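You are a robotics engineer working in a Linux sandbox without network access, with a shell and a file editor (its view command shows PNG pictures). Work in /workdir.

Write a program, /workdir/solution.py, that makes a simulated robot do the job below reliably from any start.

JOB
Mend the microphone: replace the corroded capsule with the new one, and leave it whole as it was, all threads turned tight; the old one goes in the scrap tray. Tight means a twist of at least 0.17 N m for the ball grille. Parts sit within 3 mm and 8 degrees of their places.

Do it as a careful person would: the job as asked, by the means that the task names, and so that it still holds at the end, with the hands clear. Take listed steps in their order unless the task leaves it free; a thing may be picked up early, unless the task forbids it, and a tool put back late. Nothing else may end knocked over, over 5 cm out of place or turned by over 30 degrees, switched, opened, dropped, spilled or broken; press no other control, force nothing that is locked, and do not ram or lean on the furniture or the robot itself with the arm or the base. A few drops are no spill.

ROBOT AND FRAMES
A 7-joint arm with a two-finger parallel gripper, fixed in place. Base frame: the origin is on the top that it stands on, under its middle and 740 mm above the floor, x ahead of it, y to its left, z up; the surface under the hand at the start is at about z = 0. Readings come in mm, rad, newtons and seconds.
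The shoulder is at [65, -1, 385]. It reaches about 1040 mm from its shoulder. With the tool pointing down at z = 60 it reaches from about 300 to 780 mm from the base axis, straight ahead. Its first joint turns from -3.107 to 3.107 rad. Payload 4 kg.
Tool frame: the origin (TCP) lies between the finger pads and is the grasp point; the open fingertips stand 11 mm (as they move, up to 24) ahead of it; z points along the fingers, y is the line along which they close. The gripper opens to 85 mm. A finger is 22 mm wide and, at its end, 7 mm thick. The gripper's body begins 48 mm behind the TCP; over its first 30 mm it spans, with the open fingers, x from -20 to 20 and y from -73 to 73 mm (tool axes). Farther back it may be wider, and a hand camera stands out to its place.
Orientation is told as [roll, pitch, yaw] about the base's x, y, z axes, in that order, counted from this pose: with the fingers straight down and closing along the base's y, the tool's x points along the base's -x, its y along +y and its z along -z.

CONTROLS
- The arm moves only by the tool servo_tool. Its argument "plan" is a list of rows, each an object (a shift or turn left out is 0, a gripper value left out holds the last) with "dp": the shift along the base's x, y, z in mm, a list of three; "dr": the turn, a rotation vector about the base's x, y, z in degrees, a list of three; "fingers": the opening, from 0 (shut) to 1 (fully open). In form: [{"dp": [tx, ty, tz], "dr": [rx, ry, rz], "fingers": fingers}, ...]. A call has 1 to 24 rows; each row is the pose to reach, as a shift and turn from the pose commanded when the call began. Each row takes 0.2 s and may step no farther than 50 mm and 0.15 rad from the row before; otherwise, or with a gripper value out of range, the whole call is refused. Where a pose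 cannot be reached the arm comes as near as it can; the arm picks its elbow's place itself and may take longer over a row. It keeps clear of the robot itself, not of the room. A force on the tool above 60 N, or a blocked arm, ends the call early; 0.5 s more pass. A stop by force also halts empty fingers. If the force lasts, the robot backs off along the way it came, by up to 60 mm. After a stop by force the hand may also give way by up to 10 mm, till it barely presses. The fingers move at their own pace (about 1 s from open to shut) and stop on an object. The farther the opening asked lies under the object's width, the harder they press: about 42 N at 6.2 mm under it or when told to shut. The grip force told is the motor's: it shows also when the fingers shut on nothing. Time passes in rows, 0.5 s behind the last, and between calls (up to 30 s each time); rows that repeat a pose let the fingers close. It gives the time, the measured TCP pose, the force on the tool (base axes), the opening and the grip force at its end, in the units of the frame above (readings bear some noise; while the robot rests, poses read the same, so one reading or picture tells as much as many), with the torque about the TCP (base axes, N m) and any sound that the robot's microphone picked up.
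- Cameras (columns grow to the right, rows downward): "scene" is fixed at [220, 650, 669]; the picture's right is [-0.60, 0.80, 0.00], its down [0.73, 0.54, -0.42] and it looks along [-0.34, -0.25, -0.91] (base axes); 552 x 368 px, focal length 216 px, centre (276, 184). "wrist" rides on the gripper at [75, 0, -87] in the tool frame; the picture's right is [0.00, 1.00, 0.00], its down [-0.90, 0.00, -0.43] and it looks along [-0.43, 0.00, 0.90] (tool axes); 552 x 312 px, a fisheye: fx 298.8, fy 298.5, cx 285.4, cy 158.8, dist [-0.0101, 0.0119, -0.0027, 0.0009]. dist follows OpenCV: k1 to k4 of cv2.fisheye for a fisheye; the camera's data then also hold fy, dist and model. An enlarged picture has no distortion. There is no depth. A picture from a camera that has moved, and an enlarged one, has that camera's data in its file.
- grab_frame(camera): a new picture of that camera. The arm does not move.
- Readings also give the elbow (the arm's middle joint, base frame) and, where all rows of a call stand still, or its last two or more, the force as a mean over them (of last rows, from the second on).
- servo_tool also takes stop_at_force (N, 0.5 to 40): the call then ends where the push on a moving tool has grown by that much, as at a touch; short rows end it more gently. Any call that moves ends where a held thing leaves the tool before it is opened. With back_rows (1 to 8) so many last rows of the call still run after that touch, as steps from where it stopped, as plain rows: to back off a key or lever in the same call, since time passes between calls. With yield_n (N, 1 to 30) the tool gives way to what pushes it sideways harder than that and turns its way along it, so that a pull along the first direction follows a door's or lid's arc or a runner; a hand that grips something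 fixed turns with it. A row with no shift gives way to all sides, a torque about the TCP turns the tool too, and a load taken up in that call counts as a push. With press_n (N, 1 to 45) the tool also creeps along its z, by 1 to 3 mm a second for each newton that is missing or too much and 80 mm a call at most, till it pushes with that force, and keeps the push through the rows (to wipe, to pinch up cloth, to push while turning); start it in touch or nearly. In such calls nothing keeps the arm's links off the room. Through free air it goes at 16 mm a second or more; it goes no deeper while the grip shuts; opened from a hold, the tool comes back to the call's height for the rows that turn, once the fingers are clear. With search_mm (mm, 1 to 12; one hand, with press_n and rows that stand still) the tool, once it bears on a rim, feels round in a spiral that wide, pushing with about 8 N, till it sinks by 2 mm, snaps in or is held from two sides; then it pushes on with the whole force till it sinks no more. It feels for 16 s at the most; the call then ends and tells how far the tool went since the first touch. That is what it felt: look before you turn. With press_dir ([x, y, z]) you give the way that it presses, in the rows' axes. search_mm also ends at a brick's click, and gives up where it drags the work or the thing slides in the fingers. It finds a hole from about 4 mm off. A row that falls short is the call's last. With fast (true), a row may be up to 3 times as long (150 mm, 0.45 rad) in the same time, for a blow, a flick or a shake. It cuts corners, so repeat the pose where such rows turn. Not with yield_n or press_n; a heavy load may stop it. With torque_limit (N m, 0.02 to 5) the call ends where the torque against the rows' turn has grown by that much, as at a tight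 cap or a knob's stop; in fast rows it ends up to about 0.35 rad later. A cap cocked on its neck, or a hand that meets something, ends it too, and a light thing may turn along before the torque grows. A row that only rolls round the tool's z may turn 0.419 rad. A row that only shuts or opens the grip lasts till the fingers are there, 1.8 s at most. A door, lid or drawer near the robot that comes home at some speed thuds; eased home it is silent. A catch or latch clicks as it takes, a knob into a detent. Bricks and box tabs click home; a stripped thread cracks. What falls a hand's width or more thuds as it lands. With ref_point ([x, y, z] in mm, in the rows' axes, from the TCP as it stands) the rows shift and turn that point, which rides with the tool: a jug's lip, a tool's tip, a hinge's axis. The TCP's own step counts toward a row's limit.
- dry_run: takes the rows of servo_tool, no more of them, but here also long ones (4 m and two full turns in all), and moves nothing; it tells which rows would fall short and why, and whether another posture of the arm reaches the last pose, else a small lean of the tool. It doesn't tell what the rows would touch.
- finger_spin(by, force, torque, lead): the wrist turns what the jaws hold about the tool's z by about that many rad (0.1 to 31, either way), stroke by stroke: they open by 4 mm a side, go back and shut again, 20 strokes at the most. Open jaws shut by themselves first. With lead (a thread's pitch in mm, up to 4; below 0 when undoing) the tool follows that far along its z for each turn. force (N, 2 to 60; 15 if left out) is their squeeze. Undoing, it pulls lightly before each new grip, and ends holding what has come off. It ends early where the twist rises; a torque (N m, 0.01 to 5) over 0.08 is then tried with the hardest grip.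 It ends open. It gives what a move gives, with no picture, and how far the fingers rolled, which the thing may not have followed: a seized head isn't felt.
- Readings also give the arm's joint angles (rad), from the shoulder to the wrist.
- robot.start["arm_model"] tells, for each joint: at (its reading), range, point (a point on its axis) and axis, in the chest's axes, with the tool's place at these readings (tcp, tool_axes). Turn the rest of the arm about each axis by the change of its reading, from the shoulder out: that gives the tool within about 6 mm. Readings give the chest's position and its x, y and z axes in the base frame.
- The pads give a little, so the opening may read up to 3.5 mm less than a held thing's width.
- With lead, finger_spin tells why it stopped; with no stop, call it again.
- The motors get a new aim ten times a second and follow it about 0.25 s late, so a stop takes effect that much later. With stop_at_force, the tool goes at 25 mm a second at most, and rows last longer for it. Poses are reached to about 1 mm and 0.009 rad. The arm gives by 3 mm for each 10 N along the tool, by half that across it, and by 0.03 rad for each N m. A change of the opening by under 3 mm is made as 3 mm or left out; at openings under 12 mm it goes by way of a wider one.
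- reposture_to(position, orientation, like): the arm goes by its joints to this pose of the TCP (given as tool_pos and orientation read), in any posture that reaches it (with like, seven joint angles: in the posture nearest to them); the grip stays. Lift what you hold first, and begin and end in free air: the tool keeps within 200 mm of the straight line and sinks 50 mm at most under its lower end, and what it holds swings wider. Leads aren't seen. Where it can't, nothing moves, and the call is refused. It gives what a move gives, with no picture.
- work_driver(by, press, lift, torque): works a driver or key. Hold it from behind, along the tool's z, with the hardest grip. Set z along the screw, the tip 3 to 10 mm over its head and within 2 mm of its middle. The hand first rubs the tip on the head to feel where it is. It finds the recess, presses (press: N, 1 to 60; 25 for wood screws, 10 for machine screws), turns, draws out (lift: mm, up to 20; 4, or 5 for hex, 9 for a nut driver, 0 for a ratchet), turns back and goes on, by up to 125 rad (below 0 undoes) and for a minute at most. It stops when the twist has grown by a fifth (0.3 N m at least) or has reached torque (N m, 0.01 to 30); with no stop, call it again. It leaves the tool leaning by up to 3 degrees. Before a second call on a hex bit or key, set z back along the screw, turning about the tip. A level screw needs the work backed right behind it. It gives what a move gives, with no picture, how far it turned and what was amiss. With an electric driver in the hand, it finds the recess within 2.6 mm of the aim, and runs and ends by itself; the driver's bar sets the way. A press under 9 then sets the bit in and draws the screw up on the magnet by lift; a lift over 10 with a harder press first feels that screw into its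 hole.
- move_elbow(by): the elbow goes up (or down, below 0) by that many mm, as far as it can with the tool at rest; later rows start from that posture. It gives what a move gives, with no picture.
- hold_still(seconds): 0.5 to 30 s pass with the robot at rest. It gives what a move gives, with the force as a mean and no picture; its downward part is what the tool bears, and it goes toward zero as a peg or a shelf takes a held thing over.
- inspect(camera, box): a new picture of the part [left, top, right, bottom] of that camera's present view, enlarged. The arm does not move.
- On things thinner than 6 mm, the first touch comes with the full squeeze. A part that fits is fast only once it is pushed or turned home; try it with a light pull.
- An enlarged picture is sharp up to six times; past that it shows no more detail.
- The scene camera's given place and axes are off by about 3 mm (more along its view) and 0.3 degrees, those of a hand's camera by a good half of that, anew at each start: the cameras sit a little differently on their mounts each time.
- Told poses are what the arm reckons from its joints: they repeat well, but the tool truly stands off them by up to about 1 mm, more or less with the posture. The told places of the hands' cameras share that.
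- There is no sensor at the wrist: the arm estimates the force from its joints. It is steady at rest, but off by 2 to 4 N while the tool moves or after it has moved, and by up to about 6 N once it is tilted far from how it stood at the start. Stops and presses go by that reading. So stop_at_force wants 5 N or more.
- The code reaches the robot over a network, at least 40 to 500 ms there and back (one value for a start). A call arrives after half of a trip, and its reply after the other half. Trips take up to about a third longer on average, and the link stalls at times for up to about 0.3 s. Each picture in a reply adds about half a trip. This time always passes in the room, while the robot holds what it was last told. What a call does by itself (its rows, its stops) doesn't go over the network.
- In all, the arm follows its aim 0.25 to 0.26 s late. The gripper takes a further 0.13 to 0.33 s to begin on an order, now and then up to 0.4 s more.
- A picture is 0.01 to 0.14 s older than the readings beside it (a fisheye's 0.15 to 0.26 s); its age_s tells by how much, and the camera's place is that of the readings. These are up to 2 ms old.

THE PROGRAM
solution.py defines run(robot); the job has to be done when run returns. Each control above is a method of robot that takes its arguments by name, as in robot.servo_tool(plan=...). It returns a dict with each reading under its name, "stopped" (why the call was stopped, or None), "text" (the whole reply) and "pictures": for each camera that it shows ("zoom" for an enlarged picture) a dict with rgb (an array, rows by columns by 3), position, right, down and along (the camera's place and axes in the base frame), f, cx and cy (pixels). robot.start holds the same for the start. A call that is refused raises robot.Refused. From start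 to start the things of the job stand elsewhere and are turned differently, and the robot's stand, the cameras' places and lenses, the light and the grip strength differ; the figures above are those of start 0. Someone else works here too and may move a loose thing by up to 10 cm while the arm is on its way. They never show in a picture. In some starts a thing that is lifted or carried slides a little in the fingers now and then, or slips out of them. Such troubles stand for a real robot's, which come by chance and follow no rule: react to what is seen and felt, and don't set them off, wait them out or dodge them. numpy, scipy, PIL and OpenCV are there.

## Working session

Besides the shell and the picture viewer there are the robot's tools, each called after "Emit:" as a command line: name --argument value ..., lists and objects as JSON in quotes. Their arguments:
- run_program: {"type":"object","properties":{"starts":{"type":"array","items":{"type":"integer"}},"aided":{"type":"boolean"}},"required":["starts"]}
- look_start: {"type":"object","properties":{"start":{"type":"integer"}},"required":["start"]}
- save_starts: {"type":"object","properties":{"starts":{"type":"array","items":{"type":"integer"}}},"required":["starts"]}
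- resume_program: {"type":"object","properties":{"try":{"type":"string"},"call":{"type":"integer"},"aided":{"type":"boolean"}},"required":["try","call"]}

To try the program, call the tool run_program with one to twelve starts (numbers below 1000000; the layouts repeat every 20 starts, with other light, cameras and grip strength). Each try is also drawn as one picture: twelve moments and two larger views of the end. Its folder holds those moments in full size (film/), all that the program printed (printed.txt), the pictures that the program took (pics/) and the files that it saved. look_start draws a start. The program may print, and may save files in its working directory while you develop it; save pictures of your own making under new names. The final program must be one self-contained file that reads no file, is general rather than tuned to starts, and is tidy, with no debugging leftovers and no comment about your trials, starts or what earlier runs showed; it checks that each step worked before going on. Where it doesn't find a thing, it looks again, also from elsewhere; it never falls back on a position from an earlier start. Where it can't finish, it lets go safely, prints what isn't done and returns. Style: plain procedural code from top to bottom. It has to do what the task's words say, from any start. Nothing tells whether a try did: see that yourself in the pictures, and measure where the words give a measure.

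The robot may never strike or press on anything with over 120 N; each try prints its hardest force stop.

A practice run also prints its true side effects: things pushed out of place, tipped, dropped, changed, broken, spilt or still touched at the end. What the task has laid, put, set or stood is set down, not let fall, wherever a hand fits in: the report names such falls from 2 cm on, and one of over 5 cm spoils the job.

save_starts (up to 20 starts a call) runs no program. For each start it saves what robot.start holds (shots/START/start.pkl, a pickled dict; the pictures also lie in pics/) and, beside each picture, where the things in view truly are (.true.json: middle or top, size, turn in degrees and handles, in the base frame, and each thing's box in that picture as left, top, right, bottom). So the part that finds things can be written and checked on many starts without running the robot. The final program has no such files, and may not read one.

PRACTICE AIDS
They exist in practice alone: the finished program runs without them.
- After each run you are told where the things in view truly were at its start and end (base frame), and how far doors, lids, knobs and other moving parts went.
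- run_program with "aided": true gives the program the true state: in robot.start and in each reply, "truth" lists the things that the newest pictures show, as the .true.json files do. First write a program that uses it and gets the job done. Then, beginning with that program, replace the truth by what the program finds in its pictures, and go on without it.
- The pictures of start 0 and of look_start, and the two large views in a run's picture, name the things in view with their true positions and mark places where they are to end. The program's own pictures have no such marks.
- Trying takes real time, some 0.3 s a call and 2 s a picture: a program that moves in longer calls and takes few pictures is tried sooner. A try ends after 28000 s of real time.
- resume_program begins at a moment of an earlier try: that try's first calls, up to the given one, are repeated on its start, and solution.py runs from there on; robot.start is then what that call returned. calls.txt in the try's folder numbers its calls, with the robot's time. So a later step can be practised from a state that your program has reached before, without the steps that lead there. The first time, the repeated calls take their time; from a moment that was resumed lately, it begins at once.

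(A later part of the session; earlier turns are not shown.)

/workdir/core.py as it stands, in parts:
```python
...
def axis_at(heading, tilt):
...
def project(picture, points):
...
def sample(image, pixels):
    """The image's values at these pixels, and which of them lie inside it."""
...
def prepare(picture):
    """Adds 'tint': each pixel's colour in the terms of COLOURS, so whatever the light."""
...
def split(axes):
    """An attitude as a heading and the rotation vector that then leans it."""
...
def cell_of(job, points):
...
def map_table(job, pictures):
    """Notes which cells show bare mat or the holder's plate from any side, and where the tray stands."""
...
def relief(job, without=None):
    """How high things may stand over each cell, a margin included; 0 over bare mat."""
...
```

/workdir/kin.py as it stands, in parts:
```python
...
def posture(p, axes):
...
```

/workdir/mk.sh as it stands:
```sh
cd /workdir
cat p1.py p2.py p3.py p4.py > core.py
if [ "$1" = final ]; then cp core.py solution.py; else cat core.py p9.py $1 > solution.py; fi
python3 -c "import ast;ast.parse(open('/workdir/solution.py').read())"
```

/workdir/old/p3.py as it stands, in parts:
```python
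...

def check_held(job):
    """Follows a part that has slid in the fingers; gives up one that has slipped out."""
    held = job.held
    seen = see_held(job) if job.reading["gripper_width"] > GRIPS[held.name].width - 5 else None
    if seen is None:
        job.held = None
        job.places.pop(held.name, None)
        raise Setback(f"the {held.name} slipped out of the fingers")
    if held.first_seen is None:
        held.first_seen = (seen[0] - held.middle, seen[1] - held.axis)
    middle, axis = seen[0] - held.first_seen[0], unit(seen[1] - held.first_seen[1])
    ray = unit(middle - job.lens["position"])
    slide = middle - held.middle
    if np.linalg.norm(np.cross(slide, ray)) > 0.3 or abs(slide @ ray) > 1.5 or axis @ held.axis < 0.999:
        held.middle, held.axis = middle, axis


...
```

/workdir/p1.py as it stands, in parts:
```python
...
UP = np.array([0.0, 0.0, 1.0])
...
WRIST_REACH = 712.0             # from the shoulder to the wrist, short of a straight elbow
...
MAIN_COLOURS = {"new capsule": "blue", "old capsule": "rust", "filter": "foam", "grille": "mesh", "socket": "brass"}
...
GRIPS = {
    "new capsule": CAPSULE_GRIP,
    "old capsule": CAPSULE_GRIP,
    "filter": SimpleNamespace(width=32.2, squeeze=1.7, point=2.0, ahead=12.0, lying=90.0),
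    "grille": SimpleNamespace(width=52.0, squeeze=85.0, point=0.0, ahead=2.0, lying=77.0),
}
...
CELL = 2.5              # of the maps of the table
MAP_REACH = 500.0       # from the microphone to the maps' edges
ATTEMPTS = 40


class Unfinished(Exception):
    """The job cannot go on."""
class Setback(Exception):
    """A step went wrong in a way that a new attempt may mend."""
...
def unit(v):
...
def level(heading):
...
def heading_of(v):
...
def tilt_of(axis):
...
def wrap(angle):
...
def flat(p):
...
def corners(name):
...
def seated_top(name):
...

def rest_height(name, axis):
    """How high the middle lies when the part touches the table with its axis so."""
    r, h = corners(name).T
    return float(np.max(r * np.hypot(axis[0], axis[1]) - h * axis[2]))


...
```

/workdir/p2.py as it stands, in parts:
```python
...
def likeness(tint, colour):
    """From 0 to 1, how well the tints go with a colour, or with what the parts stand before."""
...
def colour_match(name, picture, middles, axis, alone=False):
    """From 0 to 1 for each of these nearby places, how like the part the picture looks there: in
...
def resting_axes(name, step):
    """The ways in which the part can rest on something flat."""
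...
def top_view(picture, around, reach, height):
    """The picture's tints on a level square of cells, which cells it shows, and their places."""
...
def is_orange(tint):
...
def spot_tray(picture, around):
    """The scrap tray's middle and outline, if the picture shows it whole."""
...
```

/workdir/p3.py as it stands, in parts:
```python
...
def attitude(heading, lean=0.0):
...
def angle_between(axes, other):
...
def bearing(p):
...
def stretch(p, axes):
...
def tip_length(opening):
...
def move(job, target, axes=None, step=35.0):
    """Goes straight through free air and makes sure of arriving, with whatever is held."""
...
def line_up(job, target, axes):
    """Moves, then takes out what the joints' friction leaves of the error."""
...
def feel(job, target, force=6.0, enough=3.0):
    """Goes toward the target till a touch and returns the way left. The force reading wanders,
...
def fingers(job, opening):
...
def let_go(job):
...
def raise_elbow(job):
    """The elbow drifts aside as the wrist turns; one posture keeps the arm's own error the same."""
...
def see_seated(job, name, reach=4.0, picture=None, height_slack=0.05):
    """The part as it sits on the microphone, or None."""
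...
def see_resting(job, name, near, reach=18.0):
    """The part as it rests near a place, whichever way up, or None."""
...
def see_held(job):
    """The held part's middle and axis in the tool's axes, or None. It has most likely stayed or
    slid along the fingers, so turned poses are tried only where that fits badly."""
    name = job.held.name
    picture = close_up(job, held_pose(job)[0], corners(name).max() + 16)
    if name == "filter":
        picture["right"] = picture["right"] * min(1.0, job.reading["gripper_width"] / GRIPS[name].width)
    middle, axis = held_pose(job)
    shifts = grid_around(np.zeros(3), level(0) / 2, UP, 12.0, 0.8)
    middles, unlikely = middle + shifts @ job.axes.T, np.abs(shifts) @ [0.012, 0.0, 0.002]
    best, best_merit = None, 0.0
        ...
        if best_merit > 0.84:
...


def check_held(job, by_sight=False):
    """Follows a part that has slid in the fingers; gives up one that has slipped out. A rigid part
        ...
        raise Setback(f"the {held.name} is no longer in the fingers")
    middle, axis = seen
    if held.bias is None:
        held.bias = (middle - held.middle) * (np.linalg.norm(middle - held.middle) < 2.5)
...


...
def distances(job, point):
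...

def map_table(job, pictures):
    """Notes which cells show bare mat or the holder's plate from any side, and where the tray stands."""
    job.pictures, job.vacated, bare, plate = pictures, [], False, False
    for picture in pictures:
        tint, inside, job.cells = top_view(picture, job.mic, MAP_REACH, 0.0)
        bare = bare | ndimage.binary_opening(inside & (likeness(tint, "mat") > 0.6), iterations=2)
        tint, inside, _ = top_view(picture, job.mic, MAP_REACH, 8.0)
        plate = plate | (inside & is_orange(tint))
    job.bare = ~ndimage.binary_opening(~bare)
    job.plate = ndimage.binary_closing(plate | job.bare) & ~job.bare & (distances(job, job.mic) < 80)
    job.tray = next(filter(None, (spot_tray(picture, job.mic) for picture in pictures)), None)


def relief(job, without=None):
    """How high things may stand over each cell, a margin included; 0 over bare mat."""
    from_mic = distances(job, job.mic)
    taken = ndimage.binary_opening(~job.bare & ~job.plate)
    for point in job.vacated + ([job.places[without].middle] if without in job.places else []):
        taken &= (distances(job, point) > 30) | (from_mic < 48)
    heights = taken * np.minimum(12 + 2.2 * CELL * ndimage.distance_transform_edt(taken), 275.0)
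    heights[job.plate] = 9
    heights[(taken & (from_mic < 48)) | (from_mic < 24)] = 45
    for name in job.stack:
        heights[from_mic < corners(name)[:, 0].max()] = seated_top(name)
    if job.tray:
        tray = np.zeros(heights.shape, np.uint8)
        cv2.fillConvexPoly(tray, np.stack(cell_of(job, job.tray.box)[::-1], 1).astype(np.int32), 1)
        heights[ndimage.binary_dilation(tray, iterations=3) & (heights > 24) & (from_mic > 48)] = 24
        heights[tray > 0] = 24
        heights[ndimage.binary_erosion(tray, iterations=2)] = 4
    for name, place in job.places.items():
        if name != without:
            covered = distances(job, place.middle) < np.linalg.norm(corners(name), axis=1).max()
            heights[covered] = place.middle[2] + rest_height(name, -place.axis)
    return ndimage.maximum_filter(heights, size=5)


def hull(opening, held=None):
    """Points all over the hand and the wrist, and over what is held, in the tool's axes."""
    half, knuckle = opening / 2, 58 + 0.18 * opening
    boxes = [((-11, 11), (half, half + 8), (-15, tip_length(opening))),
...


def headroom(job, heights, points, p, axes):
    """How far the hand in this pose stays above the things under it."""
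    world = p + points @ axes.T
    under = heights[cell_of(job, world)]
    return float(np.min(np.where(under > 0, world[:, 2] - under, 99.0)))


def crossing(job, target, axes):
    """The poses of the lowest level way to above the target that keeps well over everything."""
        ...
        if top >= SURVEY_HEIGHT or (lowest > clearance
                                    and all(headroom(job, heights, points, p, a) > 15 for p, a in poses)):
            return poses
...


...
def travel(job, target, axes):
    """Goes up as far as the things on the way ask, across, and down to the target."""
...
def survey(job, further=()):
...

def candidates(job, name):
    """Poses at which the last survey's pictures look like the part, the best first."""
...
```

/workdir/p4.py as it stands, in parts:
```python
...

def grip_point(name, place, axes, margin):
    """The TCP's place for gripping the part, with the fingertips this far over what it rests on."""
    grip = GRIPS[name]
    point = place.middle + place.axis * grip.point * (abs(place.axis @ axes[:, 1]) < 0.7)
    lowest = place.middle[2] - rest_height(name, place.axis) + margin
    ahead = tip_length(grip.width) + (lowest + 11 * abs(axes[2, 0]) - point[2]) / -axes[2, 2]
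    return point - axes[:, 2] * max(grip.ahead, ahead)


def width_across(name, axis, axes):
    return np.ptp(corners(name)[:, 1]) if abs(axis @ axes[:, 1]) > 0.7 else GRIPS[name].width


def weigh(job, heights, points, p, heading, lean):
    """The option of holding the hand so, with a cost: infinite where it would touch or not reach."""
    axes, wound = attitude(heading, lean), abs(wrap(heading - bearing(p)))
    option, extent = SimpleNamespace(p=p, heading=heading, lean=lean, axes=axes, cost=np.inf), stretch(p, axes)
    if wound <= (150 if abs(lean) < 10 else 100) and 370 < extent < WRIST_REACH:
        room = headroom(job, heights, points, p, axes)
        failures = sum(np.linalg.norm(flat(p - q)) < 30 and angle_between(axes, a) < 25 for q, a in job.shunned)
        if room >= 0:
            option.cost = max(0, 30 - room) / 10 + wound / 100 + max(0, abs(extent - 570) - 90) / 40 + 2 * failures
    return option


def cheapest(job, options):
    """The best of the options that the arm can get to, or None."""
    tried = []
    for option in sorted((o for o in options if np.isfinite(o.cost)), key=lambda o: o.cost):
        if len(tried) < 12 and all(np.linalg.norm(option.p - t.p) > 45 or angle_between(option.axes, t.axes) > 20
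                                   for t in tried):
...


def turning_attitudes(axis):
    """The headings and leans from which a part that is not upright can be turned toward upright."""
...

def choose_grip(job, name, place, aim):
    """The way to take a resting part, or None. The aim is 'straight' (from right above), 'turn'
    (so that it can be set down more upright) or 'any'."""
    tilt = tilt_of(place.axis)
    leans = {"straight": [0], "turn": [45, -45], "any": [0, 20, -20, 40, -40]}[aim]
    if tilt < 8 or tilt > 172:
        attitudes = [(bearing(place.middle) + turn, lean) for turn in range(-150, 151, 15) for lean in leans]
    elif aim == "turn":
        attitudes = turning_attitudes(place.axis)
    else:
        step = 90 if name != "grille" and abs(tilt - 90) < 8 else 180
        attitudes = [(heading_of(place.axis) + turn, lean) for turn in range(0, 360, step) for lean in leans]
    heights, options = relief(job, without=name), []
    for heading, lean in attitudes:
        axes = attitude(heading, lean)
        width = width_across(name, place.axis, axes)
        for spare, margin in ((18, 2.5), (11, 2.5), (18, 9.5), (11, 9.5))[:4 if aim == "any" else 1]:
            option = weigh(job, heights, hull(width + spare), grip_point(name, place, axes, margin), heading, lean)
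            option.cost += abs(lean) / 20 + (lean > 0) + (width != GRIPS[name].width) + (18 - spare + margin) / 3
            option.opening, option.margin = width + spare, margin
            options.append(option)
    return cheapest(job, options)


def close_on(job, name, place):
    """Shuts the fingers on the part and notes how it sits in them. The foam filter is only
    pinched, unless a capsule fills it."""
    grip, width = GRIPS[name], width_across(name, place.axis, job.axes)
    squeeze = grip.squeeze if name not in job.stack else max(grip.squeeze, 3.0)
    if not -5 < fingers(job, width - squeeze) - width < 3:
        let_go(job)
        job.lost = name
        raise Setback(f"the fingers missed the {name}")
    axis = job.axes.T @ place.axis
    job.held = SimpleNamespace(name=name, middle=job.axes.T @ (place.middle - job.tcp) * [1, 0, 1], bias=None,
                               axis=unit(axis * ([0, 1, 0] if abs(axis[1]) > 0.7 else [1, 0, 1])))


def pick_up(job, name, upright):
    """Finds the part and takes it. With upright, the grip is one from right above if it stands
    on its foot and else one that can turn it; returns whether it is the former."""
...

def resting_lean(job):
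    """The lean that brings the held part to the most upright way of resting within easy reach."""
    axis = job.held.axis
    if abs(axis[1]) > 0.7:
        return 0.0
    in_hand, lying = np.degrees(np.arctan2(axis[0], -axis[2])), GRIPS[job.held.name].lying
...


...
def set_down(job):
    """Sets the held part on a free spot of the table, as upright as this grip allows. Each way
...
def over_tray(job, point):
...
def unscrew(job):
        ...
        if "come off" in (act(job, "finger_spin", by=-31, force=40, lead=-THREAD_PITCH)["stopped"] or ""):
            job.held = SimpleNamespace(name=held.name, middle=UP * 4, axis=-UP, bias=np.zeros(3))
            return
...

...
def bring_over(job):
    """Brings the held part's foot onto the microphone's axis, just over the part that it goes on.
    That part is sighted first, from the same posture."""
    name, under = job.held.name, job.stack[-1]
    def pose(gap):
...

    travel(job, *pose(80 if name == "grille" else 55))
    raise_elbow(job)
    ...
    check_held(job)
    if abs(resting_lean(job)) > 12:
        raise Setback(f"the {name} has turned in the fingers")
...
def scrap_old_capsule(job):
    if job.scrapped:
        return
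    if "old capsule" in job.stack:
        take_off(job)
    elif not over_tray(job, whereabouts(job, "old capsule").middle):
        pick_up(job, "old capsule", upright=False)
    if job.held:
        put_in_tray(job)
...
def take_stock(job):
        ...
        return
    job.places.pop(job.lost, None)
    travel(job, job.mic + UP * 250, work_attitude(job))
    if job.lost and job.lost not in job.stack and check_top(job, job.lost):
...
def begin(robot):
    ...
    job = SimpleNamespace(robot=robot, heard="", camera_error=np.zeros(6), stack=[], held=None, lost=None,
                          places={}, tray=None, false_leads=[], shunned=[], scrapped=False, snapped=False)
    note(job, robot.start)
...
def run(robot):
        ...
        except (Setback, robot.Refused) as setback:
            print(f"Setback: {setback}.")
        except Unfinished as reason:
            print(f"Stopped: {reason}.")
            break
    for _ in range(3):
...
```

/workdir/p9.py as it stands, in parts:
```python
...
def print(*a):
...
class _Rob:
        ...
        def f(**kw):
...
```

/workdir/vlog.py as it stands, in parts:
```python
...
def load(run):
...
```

```bash
cd /workdir && cat > off.py <<'EOF'
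import json,glob,re,numpy as np,cv2,pickle
from types import SimpleNamespace
import core as m
np.set_printoptions(precision=1,suppress=True,linewidth=200)
def pic(path):
    d=json.load(open(path[:-4]+'.json'))
    for k in('position','right','down','along'): d[k]=np.array(d[k],float)
    d['rgb']=cv2.imread(path)[...,::-1].copy(); d['path']=path
    return m.prepare(d)
def wrists(run):
    fs=glob.glob('/workdir/runs/%s/pics/*_wrist.png'%run)
    return sorted(fs,key=lambda f:int(f.split('/')[-1].split('_')[0]))
def mkjob(run,ns,mic,stack,places={}):
    job=SimpleNamespace(mic=np.array([*mic,0.]),stack=list(stack),held=None,places=dict(places),tray=None,false_leads=[],shunned=[],lost=None)
    m.map_table(job,[pic('/workdir/runs/%s/pics/%03d_wrist.png'%(run,n)) for n in ns])
    return job
def place(p,h=0,t=0): return SimpleNamespace(middle=np.array(p,float),axis=m.axis_at(h,t))
def showmap(job,h,centre,half=200,size=480):
    i,j=m.cell_of(job,np.array(centre,float)); k=int(half/m.CELL)
    h=np.pad(h,k)[i:i+2*k,j:j+2*k]
    im=cv2.applyColorMap(np.clip(np.sqrt(h/275.)*255,0,255).astype(np.uint8),cv2.COLORMAP_TURBO); im[h==0]=(40,60,40)
    return cv2.resize(im,(size,size),interpolation=cv2.INTER_NEAREST)
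def ortho(p,centre,half=200,size=480,z=0):
    t=np.linspace(-half,half,size); P=np.stack(np.broadcast_arrays(centre[0]+t[:,None],centre[1]+t[None,:],z),-1)
    im,ins=m.sample(p['rgb'],m.project(p,P)); return (255*(im*ins[...,None]/255.)**0.7).astype(np.uint8)[...,::-1]
EOF
cat > /tmp/t2.py <<'EOF'
import sys; sys.path.insert(0,'/workdir')
from off import *
rows=[]
for run,ns,mic,stack,name,pl in (('032_start20',(63,65,67,70),(100,571),['socket','old capsule','filter'],'grille',place((230,516,26),90,77)),):
    job=mkjob(run,ns,mic,stack,{name:pl})
    c=pl.middle
    rows.append(np.hstack([ortho(job.pictures[0],c,size=360),ortho(job.pictures[1],c,size=360),ortho(job.pictures[2],c,size=360),showmap(job,m.relief(job,without=name),c,size=360)]))
ws=[int(f.split('/')[-1].split('_')[0]) for f in wrists('032_start27')]; print(ws[:30])
ns=[n for n in ws if n>125][:8]; print(ns)
pl=place((223,344,12),-60,90)
job=mkjob('032_start27',ns[1:5],(199,569.5),['socket'],{'old capsule':pl}); c=pl.middle
rows.append(np.hstack([ortho(job.pictures[0],c,size=360),ortho(job.pictures[1],c,size=360),ortho(job.pictures[2],c,size=360),showmap(job,m.relief(job,without='old capsule'),c,size=360)]))
cv2.imwrite('/tmp/a.png',np.vstack(rows))
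EOF
python3 /tmp/t2.py
```

```text
[0, 7, 10, 12, 15, 60, 63, 65, 67, 86, 139, 141, 143, 145, 148, 150, 152, 154, 157, 159, 161, 163, 166, 168, 170, 173, 176, 178, 180, 182]
[139, 141, 143, 145, 148, 150, 152, 154]
```

View /tmp/a.png

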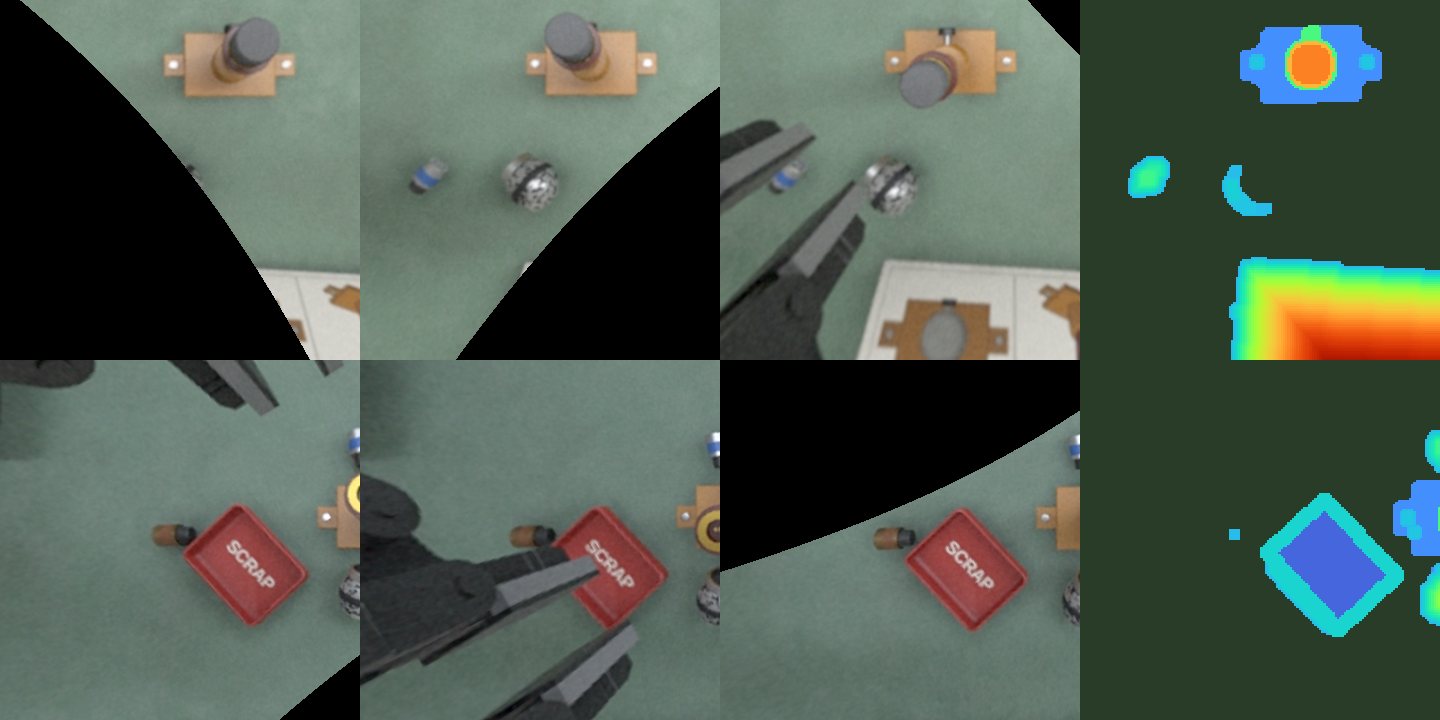

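```bash
cd /workdir && cp p3.py old/p3_b.py && cp p4.py old/p4_b.py && python3 - <<'EOF'
def sub(path, old, new):
    s=open(path).read()
    assert s.count(old)==1, (path, old[:60], s.count(old))
    open(path,'w').write(s.replace(old,new))
def between(path, a, b, new):
    s=open(path).read(); i=s.index(a); j=s.index(b,i) if b else len(s)
    open(path,'w').write(s[:i]+new+s[j:])

sub('p1.py','ATTEMPTS = 40\n','ATTEMPTS = 40\nTIME_LIMIT = 2400.0     # seconds\n')
sub('p2.py','''def rest_height(''','''def size_of(name):
    return float(np.linalg.norm(corners(name), axis=1).max())


def rest_height(''') if 'def rest_height(' in open('p2.py').read() else sub('p1.py','''def rest_height(''','''def size_of(name):
    return float(np.linalg.norm(corners(name), axis=1).max())


def rest_height(''')

between('p3.py','def map_table(','def hull(','''def map_table(job, pictures):
    """Notes which cells show bare mat or the holder's plate from any side, and where the tray stands."""
    job.pictures, job.vacated, bare, plate = pictures, False, False, False
    for picture in pictures:
        tint, inside, job.cells = top_view(picture, job.mic, MAP_REACH, 0.0)
        bare = bare | ndimage.binary_opening(inside & (likeness(tint, "mat") > 0.6), iterations=2)
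        tint, inside, _ = top_view(picture, job.mic, MAP_REACH, 8.0)
        plate = plate | (inside & is_orange(tint))
    job.bare = ~ndimage.binary_opening(~bare)
    job.ever_bare = job.ever_bare | job.bare
    job.plate = ndimage.binary_closing(plate | job.bare) & ~job.bare & (distances(job, job.mic) < 80)
    job.tray = next(filter(None, (spot_tray(picture, job.mic) for picture in pictures)), None)


def hidden_by(job, name):
    """The cells that a resting part hides from the nearest of the survey's eyes."""
    middle = job.places[name].middle
    eye = min((picture["position"] for picture in job.pictures), key=lambda p: np.linalg.norm(p - middle))
    return np.linalg.norm(np.cross(middle - eye, unit(job.cells - eye)), axis=-1) < size_of(name) + 9


def tray_cells(job):
    cells = np.zeros(job.bare.shape, np.uint8)
    if job.tray:
        cv2.fillConvexPoly(cells, np.stack(cell_of(job, job.tray.box)[::-1], 1).astype(np.int32), 1)
    return cells > 0


def relief(job, without=None):
    """How high things may stand over each cell, a margin included; 0 over bare mat."""
    from_mic, tray = distances(job, job.mic), tray_cells(job)
    taken = ndimage.binary_opening(~job.bare & ~job.plate)
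    heights = taken * np.minimum(12 + 2.2 * CELL * ndimage.distance_transform_edt(taken), 275.0)
    heights *= ~(job.vacated | (hidden_by(job, without) if without in job.places else np.False_))
    heights[job.plate] = 9
    heights[(taken & (from_mic < 48) & ~job.ever_bare) | (from_mic < 24)] = 45
    for name in job.stack:
        heights[from_mic < corners(name)[:, 0].max()] = seated_top(name)
    heights[ndimage.binary_dilation(tray, iterations=3) & (heights > 24) & (from_mic > 48)] = 24
    heights[tray] = 24
    heights[ndimage.binary_erosion(tray, iterations=2)] = 4
    for name, place in job.places.items():
        if name != without:
            heights[distances(job, place.middle) < size_of(name)] = place.middle[2] + rest_height(name, -place.axis)
    return ndimage.maximum_filter(heights, size=5)


''')
between('p3.py','def headroom(','def crossing(','''def headroom(job, heights, points, p, axes):
    """How far each point of the hand in this pose stays above the things under it."""
    world = p + points @ axes.T
    under = heights[cell_of(job, world)]
    return np.where(under > 0, world[:, 2] - under, 99.0)


''')
sub('p3.py','all(headroom(job, heights, points, p, a) > 15 for p, a in poses)','all(headroom(job, heights, points, p, a).min() > 15 for p, a in poses)')
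between('p3.py','def candidates(',None,'''def candidates(job, name, least=0.5):
    """Poses at which the last survey's pictures look like the part, the best first. Places that
    have never shown bare mat count for less, as other things stand there."""
    edge_near = ndimage.distance_transform_edt(~job.bare) * CELL
    likely = (edge_near > 4) & (edge_near < 50) & (distances(job, job.mic) > 28)
    for other, place in job.places.items():
        if other != name:
            likely &= distances(job, place.middle) > size_of(other)
    likely[1::2], likely[:, 1::2] = False, False
    spots, size = job.cells[likely], corners(name)[:, 0].max()
    tinted, seen_by = 0.0, 0.0
    for picture in job.pictures:
        tint, inside = sample(picture["tint"], project(picture, spots + UP * 1.3 * size))
        tinted, seen_by = tinted + inside * likeness(tint, MAIN_COLOURS[name]), seen_by + inside
    spots = spots[tinted > 0.2 * seen_by]
    tiles, tray, found = np.floor(spots[:, :2] / 60).astype(int), tray_cells(job), []
    for tile in np.unique(tiles, axis=0):
        near = spots[np.all(tiles == tile, axis=1)]
        views = sorted(job.pictures, key=lambda p: -colour_match(name, p, near + UP * size, UP).max())[:2]
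        if colour_match(name, views[0], near + UP * size, UP).max() < 0.3:
            continue
        cells = cell_of(job, near)
        for axis in resting_axes(name, 45.0 if name == "grille" else 30.0):
            middles = near + UP * (rest_height(name, axis) + 4.0 * tray[cells][:, None])
            score = np.mean([colour_match(name, picture, middles, axis) for picture in views], axis=0)
            score -= 0.25 * ~(job.ever_bare[cells] | tray[cells])
            found.append((score.max(), SimpleNamespace(middle=middles[score.argmax()], axis=axis, score=score.max())))
    best = []
    for score, place in sorted(found, key=lambda entry: -entry[0]):
        if score > least and all(np.linalg.norm(flat(place.middle - other.middle)) > 25 for other in best):
            best.append(place)
    return best


def search(job, name):
    """Yields where the part may be: from a new look at the table, from a wider look, and then
    wherever there is a faint likeness."""
    wider, tried = [job.mic + 240 * level(bearing(job.mic) + turn) for turn in (90, 180, 270, 0)], []
    for further, least in (((), 0.5), (wider, 0.5), ((), 0.3)):
        survey(job, further)
        fresh = [place for place in candidates(job, name, least)
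                 if all(np.linalg.norm(flat(place.middle - other.middle)) > 20 for other in tried)]
        tried += fresh[:5]
        yield from fresh[:5]


def whereabouts(job, name):
    """Where the part is thought to rest; if that is not known, it is looked for."""
    if job.reading["clock"] > TIME_LIMIT:
        raise Unfinished("the job is taking too long")
    if name not in job.places:
        place = next(job.searches.setdefault(name, search(job, name)), None)
        if place is None:
            job.lost = name
            raise Setback(f"the {name} is nowhere to be seen within reach")
        job.places[name] = place
    return job.places[name]
''')
sub('p3.py','job.reading["gripper_width"] / GRIPS[name].width)','job.reading["gripper_width"] / job.held.width)')
between('p3.py','def check_held(','    middle, axis = seen\n','''def check_held(job):
    """Follows a part that has slid in the fingers; gives up one that has slipped out. A rigid part
    also shows in the opening. What counts is the change since the first sighting, which takes
    the camera's own error out."""
    held = job.held
    apart = job.reading["gripper_width"] > held.width - 11
    seen = see_held(job) if apart else None
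    if seen is None and apart and held.name != "filter":
        return
    if seen is None:
        job.held, job.lost = None, held.name
        raise Setback(f"the {held.name} is no longer in the fingers")
''')

between('p4.py','def grip_point(','def cheapest(','''def grip_point(name, place, axes, margin):
    """The TCP's place for gripping the part, with the fingertips this far over what it rests on."""
    grip = GRIPS[name]
    point = place.middle + place.axis * grip.point * (abs(place.axis @ axes[:, 1]) < 0.7)
    lowest = place.middle[2] - rest_height(name, place.axis) + margin
    ahead = tip_length(grip.width) + (lowest + 11 * abs(axes[2, 0]) - point[2]) / -axes[2, 2]
    return point - axes[:, 2] * np.clip(ahead, grip.ahead, tip_length(grip.width) - 2)


def width_across(name, axis):
    """The part's width between the fingers, with its axis given in the tool's axes."""
    sideways = np.array([np.hypot(axis[0], axis[2]), 0.0, axis[1]])
    return rest_height(name, sideways) + rest_height(name, -sideways)


def weigh(job, heights, points, p, heading, lean, leeway=0.0):
    """The option of holding the hand so, with a cost: infinite where it would not reach, or would
    come lower than the relief by more than the leeway."""
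    axes, wound = attitude(heading, lean), abs(wrap(heading - bearing(p)))
    option, extent = SimpleNamespace(p=p, heading=heading, lean=lean, axes=axes, cost=np.inf), stretch(p, axes)
    if wound <= (150 if abs(lean) < 10 else 100) and (290 if leeway else 370) < extent < WRIST_REACH:
        room = headroom(job, heights, points, p, axes)
        failures = sum(np.linalg.norm(flat(p - q)) < 30 and angle_between(axes, a) < 25 for q, a in job.shunned)
        if room.min() >= -leeway:
            option.cost = (max(0, 30 - room.min()) / 10 + np.sqrt(np.sum(room < 0)) * 2 + wound / 100
                           + max(0, abs(extent - 570) - 90) / 40 + max(0, 370 - extent) / 10 + 2 * failures)
    return option


''')
between('p4.py','def choose_grip(','def resting_lean(','''def choose_grip(job, name, place, aim):
    """The way to take a resting part, or None. The aim is 'straight' (from right above), 'turn'
    (so that it can be set down more upright) or 'any', for which the fingers may close on it
    askew and feel their way down beside low things."""
    leans = {"straight": [0], "turn": [45, -45], "any": [0, 20, -20, 40, -40]}[aim]
    standing = not 8 < tilt_of(place.axis) < 172
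    first = bearing(place.middle) if standing else heading_of(place.axis)
    attitudes = [(first + turn, lean) for turn in range(0, 360, 15) for lean in leans]
    if aim == "turn" and not standing:
        attitudes = turning_attitudes(place.axis)
    fits = [(18, 2.5)]
    if aim == "any":
        fits = [(spare, margin) for spare in (18, 10) for margin in (2.5, 0.35 * GRIPS[name].width)]
    heights, options = relief(job, without=name), []
    for heading, lean in attitudes:
        axes = attitude(heading, lean)
        width, askew = width_across(name, axes.T @ place.axis), abs(place.axis @ axes[:, 1])
        for spare, margin in fits if name == "grille" or not 0.52 < askew < 0.96 else ():
            option = weigh(job, heights, hull(width + spare), grip_point(name, place, axes, margin),
                           heading, lean, 22.0 * (aim == "any"))
            option.cost += abs(lean) / 20 + (lean > 0) + 3 * (askew > 0.2) + (18 - spare + margin) / 3
            option.opening, option.margin = width + spare, margin
            options.append(option)
    return cheapest(job, options)


def close_on(job, name, place):
    """Shuts the fingers on the part and notes how it sits in them: they square up all but the
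    round grille. The foam filter is only pinched."""
    axis = job.axes.T @ place.axis
    if name != "grille" or abs(axis[1]) < 0.2:
        axis = unit(axis * ([0, 1, 0] if abs(axis[1]) > 0.7 else [1, 0, 1]))
    width, middle = width_across(name, axis), job.axes.T @ (place.middle - job.tcp) * [1, 0, 1]
    if not -11 < fingers(job, width - max(GRIPS[name].squeeze, 3.0 * (name in job.stack))) - width < 4:
        let_go(job)
        job.lost = name
        raise Setback(f"the fingers missed the {name}")
    job.held = SimpleNamespace(name=name, middle=middle, axis=axis, width=width, bias=None)


def pick_up(job, name, upright):
    """Finds the part and takes it. With upright, the grip is one from right above if it stands
    on its foot and else one that can turn it; returns whether it is the former."""
    for _ in range(24):
        place = whereabouts(job, name)
        stands = tilt_of(place.axis) < 8
        wanted = choose_grip(job, name, place, "straight" if stands else "turn") if upright else None
        grip = wanted or choose_grip(job, name, place, "any")
        seen = None
        if grip:
            fingers(job, grip.opening)
            travel(job, grip.p + UP * (24 + grip.opening / 2), grip.axes)
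            seen = see_resting(job, name, place.middle)
        if seen is None:
            job.shunned += [(grip.p, grip.axes)] if grip else []
            del job.places[name]
            continue
        job.places[name] = seen
        job.searches.pop(name, None)
        if np.linalg.norm(seen.middle - place.middle) > 6 or seen.axis @ place.axis < np.cos(np.radians(7)):
            continue
        turn = wrap(heading_of(seen.axis) - heading_of(place.axis)) if 30 < tilt_of(seen.axis) < 150 else 0.0
        axes = attitude(grip.heading + turn, grip.lean)
        target = grip_point(name, seen, axes, grip.margin)
        line_up(job, target + UP * (10 + grip.opening / 2), axes)
        if feel(job, target, 7.0) > 3:
            job.shunned.append((target, axes))
            move(job, job.tcp + UP * 40)
            continue
        close_on(job, name, seen)
        job.vacated |= hidden_by(job, name)
        del job.places[name]
        check_held(job)
        move(job, job.tcp + UP * 25, step=10.0)
        return bool(wanted) and stands
    raise Setback(f"the {name} could not be taken")


''')
sub('p4.py','''    if abs(axis[1]) > 0.7:
        return 0.0''','''    if abs(axis[1]) > 0.19:
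        return 0.0''')
sub('p4.py','job.held = SimpleNamespace(name=held.name, middle=UP * 4, axis=-UP, bias=np.zeros(3))','held.middle, held.axis, held.bias, job.held = UP * 4, -UP, np.zeros(3), held')
sub('p4.py','''    if job.scrapped:
        return
''','''    if job.scrapped:
        return
    for name in ("grille", "filter", "new capsule"):
        if name in job.places and over_tray(job, job.places[name].middle):
            pick_up(job, name, upright=False)
            set_down(job)
''')
sub('p4.py','''    job.places.pop(job.lost, None)
''','''    job.searches = {}
    job.places.pop(job.lost, None)
''')
sub('p4.py','places={}, tray=None, false_leads=[], shunned=[], scrapped=False, snapped=False)','places={}, searches={}, tray=None, ever_bare=False, shunned=[],\n                          scrapped=False, snapped=False)')
sub('p4.py','''            print(f"Setback: {setback}.")
''','''            print(f"Setback: {setback}.")
            if job.reading["clock"] > TIME_LIMIT:
                break
''')
between('p4.py','''    travel(job, *pose(80 if name == "grille" else 55))''','''    if abs(resting_lean(job)) > 12:''','''    if name != "grille":
        travel(job, *pose(55))
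        raise_elbow(job)
        check_held(job)
        seen = see_seated(job, under)
        if seen is None:
            raise Setback(f"the {under} is not to be seen on the microphone")
        job.mic = flat(seen.middle)
    travel(job, *pose(14))
    raise_elbow(job)
    check_held(job)
''')
sub('p4.py','''    That part is sighted first, from the same posture."""''','''    For the close fits that part is sighted first, from the same posture."""''')
EOF
sh mk.sh final; sed -i 's/false_leads=\[\]/ever_bare=ever/; s/def mkjob(run,ns,mic,stack,places={})/def mkjob(run,ns,mic,stack,places={},ever=False)/' off.py
cat > /tmp/t3.py <<'EOF'
import sys,time; sys.path.insert(0,'/workdir')
from off import *
def show(job,name):
    t=time.time(); c=m.candidates(job,name,0.25)
    print('  ',name,[(*p.middle.round().astype(int).tolist(),round(m.heading_of(p.axis)),round(m.tilt_of(p.axis)),round(float(p.score),2)) for p in c[:5]],round(time.time()-t,1))
for r in [24]+[31]*9:
    pass
for f in sorted(glob.glob('/workdir/runs/031_*/log.pkl'))+['/workdir/runs/024_start0/log.pkl','/workdir/runs/032_start21/log.pkl','/workdir/runs/032_start26/log.pkl']:
    L=[e for e in pickle.load(open(f,'rb')) if e['name']=='map']; ever=False
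    for e in L:
        job=SimpleNamespace(mic=e['mic'],stack=e['stack'],places={},ever_bare=ever,held=None)
        m.map_table(job,[m.prepare(dict(p)) for p in e['pics']]); ever=job.ever_bare
        T={k:v['centre'] for k,v in e['truth'].items() if k not in('leaflet','scrap tray')}
        print(f.split('/')[-2],e['n'],e['stack'][-1:],T)
        for name in (['new capsule'] if not e['stack'] else [n for n in('new capsule','old capsule','filter','grille') if n not in e['stack'] and n not in e['places']]): show(job,name)
EOF
python3 /tmp/t3.py
```

```text
031_start1 20 [] {'new capsule': [698.0, 198.0, 12.0], 'ball grille': [580.0, 0.0, 145.0]}
   new capsule [(701, 199, 12, -60, 90, 0.57), (576, -36, 18, 0, 0, 0.44), (881, 4, 12, 0, 90, 0.27), (581, -301, 12, -60, 90, 0.26)] 4.5
031_start1 205 ['socket'] {'pop filter': [634.0, 114.0, 12.0], 'new capsule': [695.0, 57.0, 19.0], 'ball grille': [621.0, -125.0, 27.0], 'corroded capsule': [482.0, 168.0, 23.0]}
031_start1 236 ['socket'] {'pop filter': [634.0, 114.0, 12.0], 'new capsule': [695.0, 57.0, 19.0], 'ball grille': [621.0, -125.0, 27.0], 'corroded capsule': [482.0, 168.0, 23.0]}
031_start1 256 ['socket'] {'pop filter': [634.0, 114.0, 12.0], 'new capsule': [695.0, 57.0, 19.0], 'ball grille': [621.0, -125.0, 27.0], 'corroded capsule': [482.0, 168.0, 23.0]}
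   new capsule [(626, 115, 18, 0, 0, 0.7), (701, 50, 18, 0, 0, 0.67), (606, -135, 18, 0, 0, 0.66), (641, -150, 12, 90, 90, 0.53)] 4.6
031_start1 348 ['socket'] {'pop filter': [634.0, 114.0, 12.0], 'new capsule': [528.0, -214.0, 19.0], 'ball grille': [621.0, -125.0, 27.0], 'corroded capsule': [482.0, 168.0, 23.0]}
031_start2 20 [] {'new capsule': [478.0, 108.0, 12.0], 'ball grille': [509.0, 226.0, 145.0]}
   new capsule [(480, 112, 12, 120, 90, 0.54)] 4.5
031_start3 20 [] {'new capsule': [208.0, 463.0, 12.0], 'ball grille': [100.0, 570.0, 145.0]}
   new capsule [(211, 460, 12, -120, 90, 0.56)] 3.6
031_start3 75 ['old capsule'] {'pop filter': [-127.0, 411.0, 12.0], 'new capsule': [208.0, 463.0, 12.0], 'ball grille': [-24.0, 564.0, 27.0], 'corroded capsule': [100.0, 570.0, 131.0]}
   filter [(-128, 410, 12, -180, 180, 0.89), (-28, 550, 16, -60, 90, 0.64), (217, 630, 16, -180, 180, 0.55), (272, 520, 16, -180, 180, 0.55), (242, 620, 20, -90, 90, 0.54)] 9.3
031_start3 275 ['new capsule'] {'pop filter': [6.0, 445.0, 12.0], 'new capsule': [100.0, 570.0, 131.0], 'ball grille': [-24.0, 564.0, 27.0], 'corroded capsule': [230.0, 572.0, 23.0]}
   filter [(7, 446, 12, 0, 0, 0.94), (-38, 551, 16, -90, 90, 0.63), (-13, 566, 16, 150, 90, 0.61), (207, 636, 20, -30, 90, 0.56), (242, 621, 20, -90, 90, 0.54)] 10.0
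031_start4 20 [] {'new capsule': [263.0, 434.0, 12.0], 'ball grille': [150.0, 570.0, 145.0]}
   new capsule [(266, 436, 12, -90, 90, 0.53)] 3.2
031_start5 20 [] {'new capsule': [227.0, 508.0, 12.0], 'ball grille': [150.0, 520.0, 145.0]}
   new capsule [(226, 509, 12, 30, 90, 0.52), (121, 519, 18, 0, 0, 0.41), (101, 239, 12, -60, 90, 0.28)] 4.9
031_start6 20 [] {'new capsule': [56.0, 493.0, 12.0], 'ball grille': [200.0, 570.0, 145.0]}
   new capsule [(55, 495, 12, -150, 90, 0.5), (130, 290, 12, -60, 90, 0.28)] 4.8
031_start6 259 ['socket'] {'pop filter': [330.0, 579.0, 12.0], 'new capsule': [74.0, 492.0, 12.0], 'ball grille': [75.0, 610.0, 27.0], 'corroded capsule': [306.0, 437.0, 23.0]}
031_start6 275 ['socket'] {'pop filter': [330.0, 579.0, 12.0], 'new capsule': [-3.0, 474.0, 12.0], 'ball grille': [75.0, 610.0, 27.0], 'corroded capsule': [306.0, 437.0, 23.0]}
   new capsule [(-4, 475, 12, -150, 90, 0.79), (326, 580, 18, 0, 0, 0.72), (76, 595, 18, 0, 0, 0.69), (51, 600, 12, -90, 90, 0.42), (81, 620, 12, -60, 90, 0.39)] 2.8
031_start7 20 [] {'new capsule': [126.0, 548.0, 12.0], 'ball grille': [200.0, 570.0, 145.0]}
   new capsule [(125, 549, 12, 180, 90, 0.5)] 3.3
031_start8 20 [] {'new capsule': [317.0, 497.0, 12.0], 'ball grille': [150.0, 570.0, 145.0]}
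   new capsule [(320, 500, 12, -90, 90, 0.56), (120, 570, 18, 0, 0, 0.41), (105, 285, 12, -60, 90, 0.3), (-185, 295, 12, 90, 90, 0.26)] 3.4
031_start9 23 [] {'new capsule': [191.0, 660.0, 12.0], 'ball grille': [100.0, 570.0, 145.0]}
   new capsule [(114, 860, 16, 90, 90, 0.52), (189, 660, 12, 180, 90, 0.51), (124, 890, 16, -120, 90, 0.43), (79, 285, 12, -120, 90, 0.29)] 4.6
024_start0 20 [] {'new capsule': [223.0, 393.0, 12.0], 'ball grille': [100.0, 570.0, 145.0]}
   new capsule [(225, 394, 12, 150, 90, 0.54), (80, 269, 12, -120, 90, 0.29)] 5.4
024_start0 118 ['socket'] {'pop filter': [229.0, 564.0, 12.0], 'new capsule': [172.0, 421.0, 12.0], 'ball grille': [-26.0, 550.0, 27.0]}
   new capsule [(171, 420, 12, 150, 90, 0.85), (221, 565, 18, 0, 0, 0.77), (-34, 565, 18, 0, 0, 0.64), (-29, 535, 18, 0, 0, 0.62), (-54, 540, 12, -30, 90, 0.53)] 4.3
024_start0 276 ['filter'] {'pop filter': [100.0, 571.0, 143.0], 'new capsule': [100.0, 570.0, 131.0], 'ball grille': [58.0, 353.0, 27.0], 'corroded capsule': [181.0, 792.0, 16.0]}
   grille [(60, 354, 27, 90, 145, 0.88), (150, 874, 30, -135, 110, 0.62), (180, 879, 30, -45, 110, 0.61), (235, 829, 30, -135, 77, 0.6), (235, 779, 30, 90, 77, 0.6)] 30.6
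032_start21 20 [] {'new capsule': [698.0, 198.0, 12.0], 'ball grille': [580.0, 0.0, 145.0]}
   new capsule [(700, 199, 12, -60, 90, 0.58), (580, -31, 18, 0, 0, 0.41), (880, -1, 18, 0, 0, 0.27)] 5.2
032_start21 115 ['socket'] {'pop filter': [635.0, 114.0, 12.0], 'ball grille': [590.0, -126.0, 27.0], 'corroded capsule': [461.0, 155.0, 16.0]}
   old capsule [(461, 155, 16, -150, 90, 0.78), (616, 0, 18, 0, 0, 0.74), (546, 5, 18, 0, 0, 0.73), (556, -20, 18, 0, 0, 0.72), (411, 190, 12, -120, 90, 0.65)] 12.5
032_start21 123 ['socket'] {'pop filter': [635.0, 114.0, 12.0], 'new capsule': [698.0, 198.0, 12.0], 'ball grille': [590.0, -126.0, 27.0], 'corroded capsule': [461.0, 155.0, 16.0]}
   old capsule [(461, 155, 16, -150, 90, 0.76), (606, 20, 18, 0, 0, 0.74), (606, -20, 18, 0, 0, 0.74), (546, 5, 18, 0, 0, 0.73), (411, 190, 12, -120, 90, 0.64)] 8.4
032_start21 131 ['socket'] {'pop filter': [635.0, 114.0, 12.0], 'ball grille': [590.0, -126.0, 27.0], 'corroded capsule': [461.0, 155.0, 16.0]}
   old capsule [(461, 155, 16, -150, 90, 0.77), (616, 0, 18, 0, 0, 0.74), (546, 5, 18, 0, 0, 0.73), (556, -20, 18, 0, 0, 0.72), (411, 190, 12, -120, 90, 0.65)] 11.4
032_start21 139 ['socket'] {'pop filter': [635.0, 114.0, 12.0], 'new capsule': [698.0, 198.0, 12.0], 'ball grille': [590.0, -126.0, 27.0], 'corroded capsule': [461.0, 155.0, 16.0]}
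   old capsule [(461, 155, 16, -150, 90, 0.77), (616, 0, 18, 0, 0, 0.74), (546, 5, 18, 0, 0, 0.73), (556, -20, 18, 0, 0, 0.72), (411, 190, 12, -120, 90, 0.65)] 11.4
032_start21 147 ['socket'] {'pop filter': [635.0, 114.0, 12.0], 'ball grille': [590.0, -126.0, 27.0], 'corroded capsule': [461.0, 155.0, 16.0]}
   old capsule [(461, 155, 16, -150, 90, 0.77), (616, 0, 18, 0, 0, 0.73), (546, 5, 18, 0, 0, 0.73), (556, -20, 18, 0, 0, 0.72), (486, 165, 16, 0, 90, 0.65)] 10.9
032_start21 155 ['socket'] {'pop filter': [635.0, 114.0, 12.0], 'new capsule': [698.0, 198.0, 12.0], 'ball grille': [590.0, -126.0, 27.0], 'corroded capsule': [461.0, 155.0, 16.0]}
   old capsule [(461, 155, 16, -150, 90, 0.76), (606, -20, 18, 0, 0, 0.74), (611, 10, 18, 0, 0, 0.73), (546, 5, 18, 0, 0, 0.73), (556, -20, 18, 0, 0, 0.72)] 7.7
032_start21 163 ['socket'] {'pop filter': [635.0, 114.0, 12.0], 'ball grille': [590.0, -126.0, 27.0], 'corroded capsule': [461.0, 155.0, 16.0]}
   old capsule [(461, 155, 16, -150, 90, 0.77), (616, 5, 18, 0, 0, 0.74), (606, -20, 18, 0, 0, 0.74), (546, 5, 18, 0, 0, 0.73), (556, -20, 18, 0, 0, 0.72)] 10.9
032_start26 20 [] {'new capsule': [56.0, 493.0, 12.0], 'ball grille': [200.0, 570.0, 145.0]}
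   new capsule [(55, 489, 12, 180, 90, 0.52), (130, 284, 12, 60, 90, 0.27)] 4.7
032_start26 111 ['socket'] {'pop filter': [330.0, 579.0, 12.0], 'new capsule': [56.0, 493.0, 12.0], 'ball grille': [75.0, 610.0, 27.0], 'corroded capsule': [272.0, 801.0, 12.0]}
   old capsule [(270, 800, 12, 60, 90, 0.82), (205, 535, 18, 0, 0, 0.74), (190, 600, 18, 0, 0, 0.73), (280, 825, 18, -180, 180, 0.7), (175, 545, 18, 0, 0, 0.68)] 7.7
032_start26 119 ['socket'] {'pop filter': [330.0, 579.0, 12.0], 'new capsule': [56.0, 493.0, 12.0], 'ball grille': [75.0, 610.0, 27.0], 'corroded capsule': [272.0, 801.0, 12.0]}
   old capsule [(270, 800, 12, 60, 90, 0.85), (205, 535, 18, 0, 0, 0.74), (190, 600, 18, 0, 0, 0.73), (280, 825, 18, -180, 180, 0.71), (175, 545, 18, 0, 0, 0.69)] 7.9
032_start26 127 ['socket'] {'pop filter': [330.0, 579.0, 12.0], 'new capsule': [56.0, 493.0, 12.0], 'ball grille': [75.0, 610.0, 27.0], 'corroded capsule': [272.0, 801.0, 12.0]}
   old capsule [(270, 800, 12, 60, 90, 0.83), (210, 535, 18, 0, 0, 0.74), (190, 600, 18, 0, 0, 0.73), (280, 825, 18, -180, 180, 0.71), (175, 545, 18, 0, 0, 0.68)] 8.3
032_start26 143 ['socket'] {'pop filter': [330.0, 579.0, 12.0], 'new capsule': [56.0, 493.0, 12.0], 'ball grille': [75.0, 610.0, 27.0], 'corroded capsule': [272.0, 801.0, 12.0]}
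   old capsule [(270, 800, 12, 60, 90, 0.82), (210, 535, 18, 0, 0, 0.74), (190, 600, 18, 0, 0, 0.73), (280, 825, 18, -180, 180, 0.71), (175, 545, 18, 0, 0, 0.69)] 9.8
032_start26 175 ['socket'] {'pop filter': [330.0, 579.0, 12.0], 'new capsule': [56.0, 493.0, 12.0], 'ball grille': [75.0, 610.0, 27.0], 'corroded capsule': [274.0, 808.0, 12.0]}
   old capsule [(275, 810, 12, 60, 90, 0.83), (210, 535, 18, 0, 0, 0.74), (190, 600, 18, 0, 0, 0.73), (175, 545, 18, 0, 0, 0.69), (330, 370, 16, -150, 90, 0.66)] 12.4
032_start26 183 ['socket'] {'pop filter': [330.0, 579.0, 12.0], 'new capsule': [56.0, 493.0, 12.0], 'ball grille': [75.0, 610.0, 27.0], 'corroded capsule': [274.0, 808.0, 12.0]}
   old capsule [(275, 810, 12, 60, 90, 0.83), (210, 535, 18, 0, 0, 0.74), (190, 600, 18, 0, 0, 0.73), (280, 835, 12, -90, 90, 0.72), (175, 545, 18, 0, 0, 0.69)] 9.0
032_start26 191 ['socket'] {'pop filter': [330.0, 579.0, 12.0], 'new capsule': [56.0, 493.0, 12.0], 'ball grille': [75.0, 610.0, 27.0], 'corroded capsule': [274.0, 808.0, 12.0]}
   old capsule [(275, 810, 12, 60, 90, 0.84), (210, 535, 18, 0, 0, 0.74), (190, 600, 18, 0, 0, 0.73), (175, 545, 18, 0, 0, 0.69), (335, 370, 16, 0, 90, 0.66)] 11.8
032_start26 199 ['socket'] {'pop filter': [330.0, 579.0, 12.0], 'new capsule': [56.0, 493.0, 12.0], 'ball grille': [75.0, 610.0, 27.0], 'corroded capsule': [274.0, 808.0, 12.0]}
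   old capsule [(275, 810, 12, 60, 90, 0.84), (210, 535, 18, 0, 0, 0.74), (190, 600, 18, 0, 0, 0.73), (175, 545, 18, 0, 0, 0.69), (310, 435, 22, 0, 0, 0.65)] 10.0
032_start26 260 ['socket'] {'pop filter': [330.0, 579.0, 12.0], 'new capsule': [50.0, 495.0, 12.0], 'ball grille': [75.0, 610.0, 27.0], 'corroded capsule': [300.0, 427.0, 16.0]}
   new capsule [(325, 580, 18, 0, 0, 0.73), (75, 595, 18, 0, 0, 0.68), (40, 500, 12, -90, 90, 0.59), (-135, 390, 12, 90, 90, 0.27), (-135, 295, 12, 90, 90, 0.26)] 2.7
032_start26 299 ['socket'] {'pop filter': [330.0, 579.0, 12.0], 'new capsule': [37.0, 492.0, 12.0], 'ball grille': [75.0, 610.0, 27.0], 'corroded capsule': [300.0, 427.0, 16.0]}
   new capsule [(325, 580, 18, 0, 0, 0.72), (35, 495, 12, -30, 90, 0.69), (75, 595, 18, 0, 0, 0.69), (-130, 965, 12, 90, 90, 0.37), (-135, 345, 12, 90, 90, 0.26)] 2.6
```

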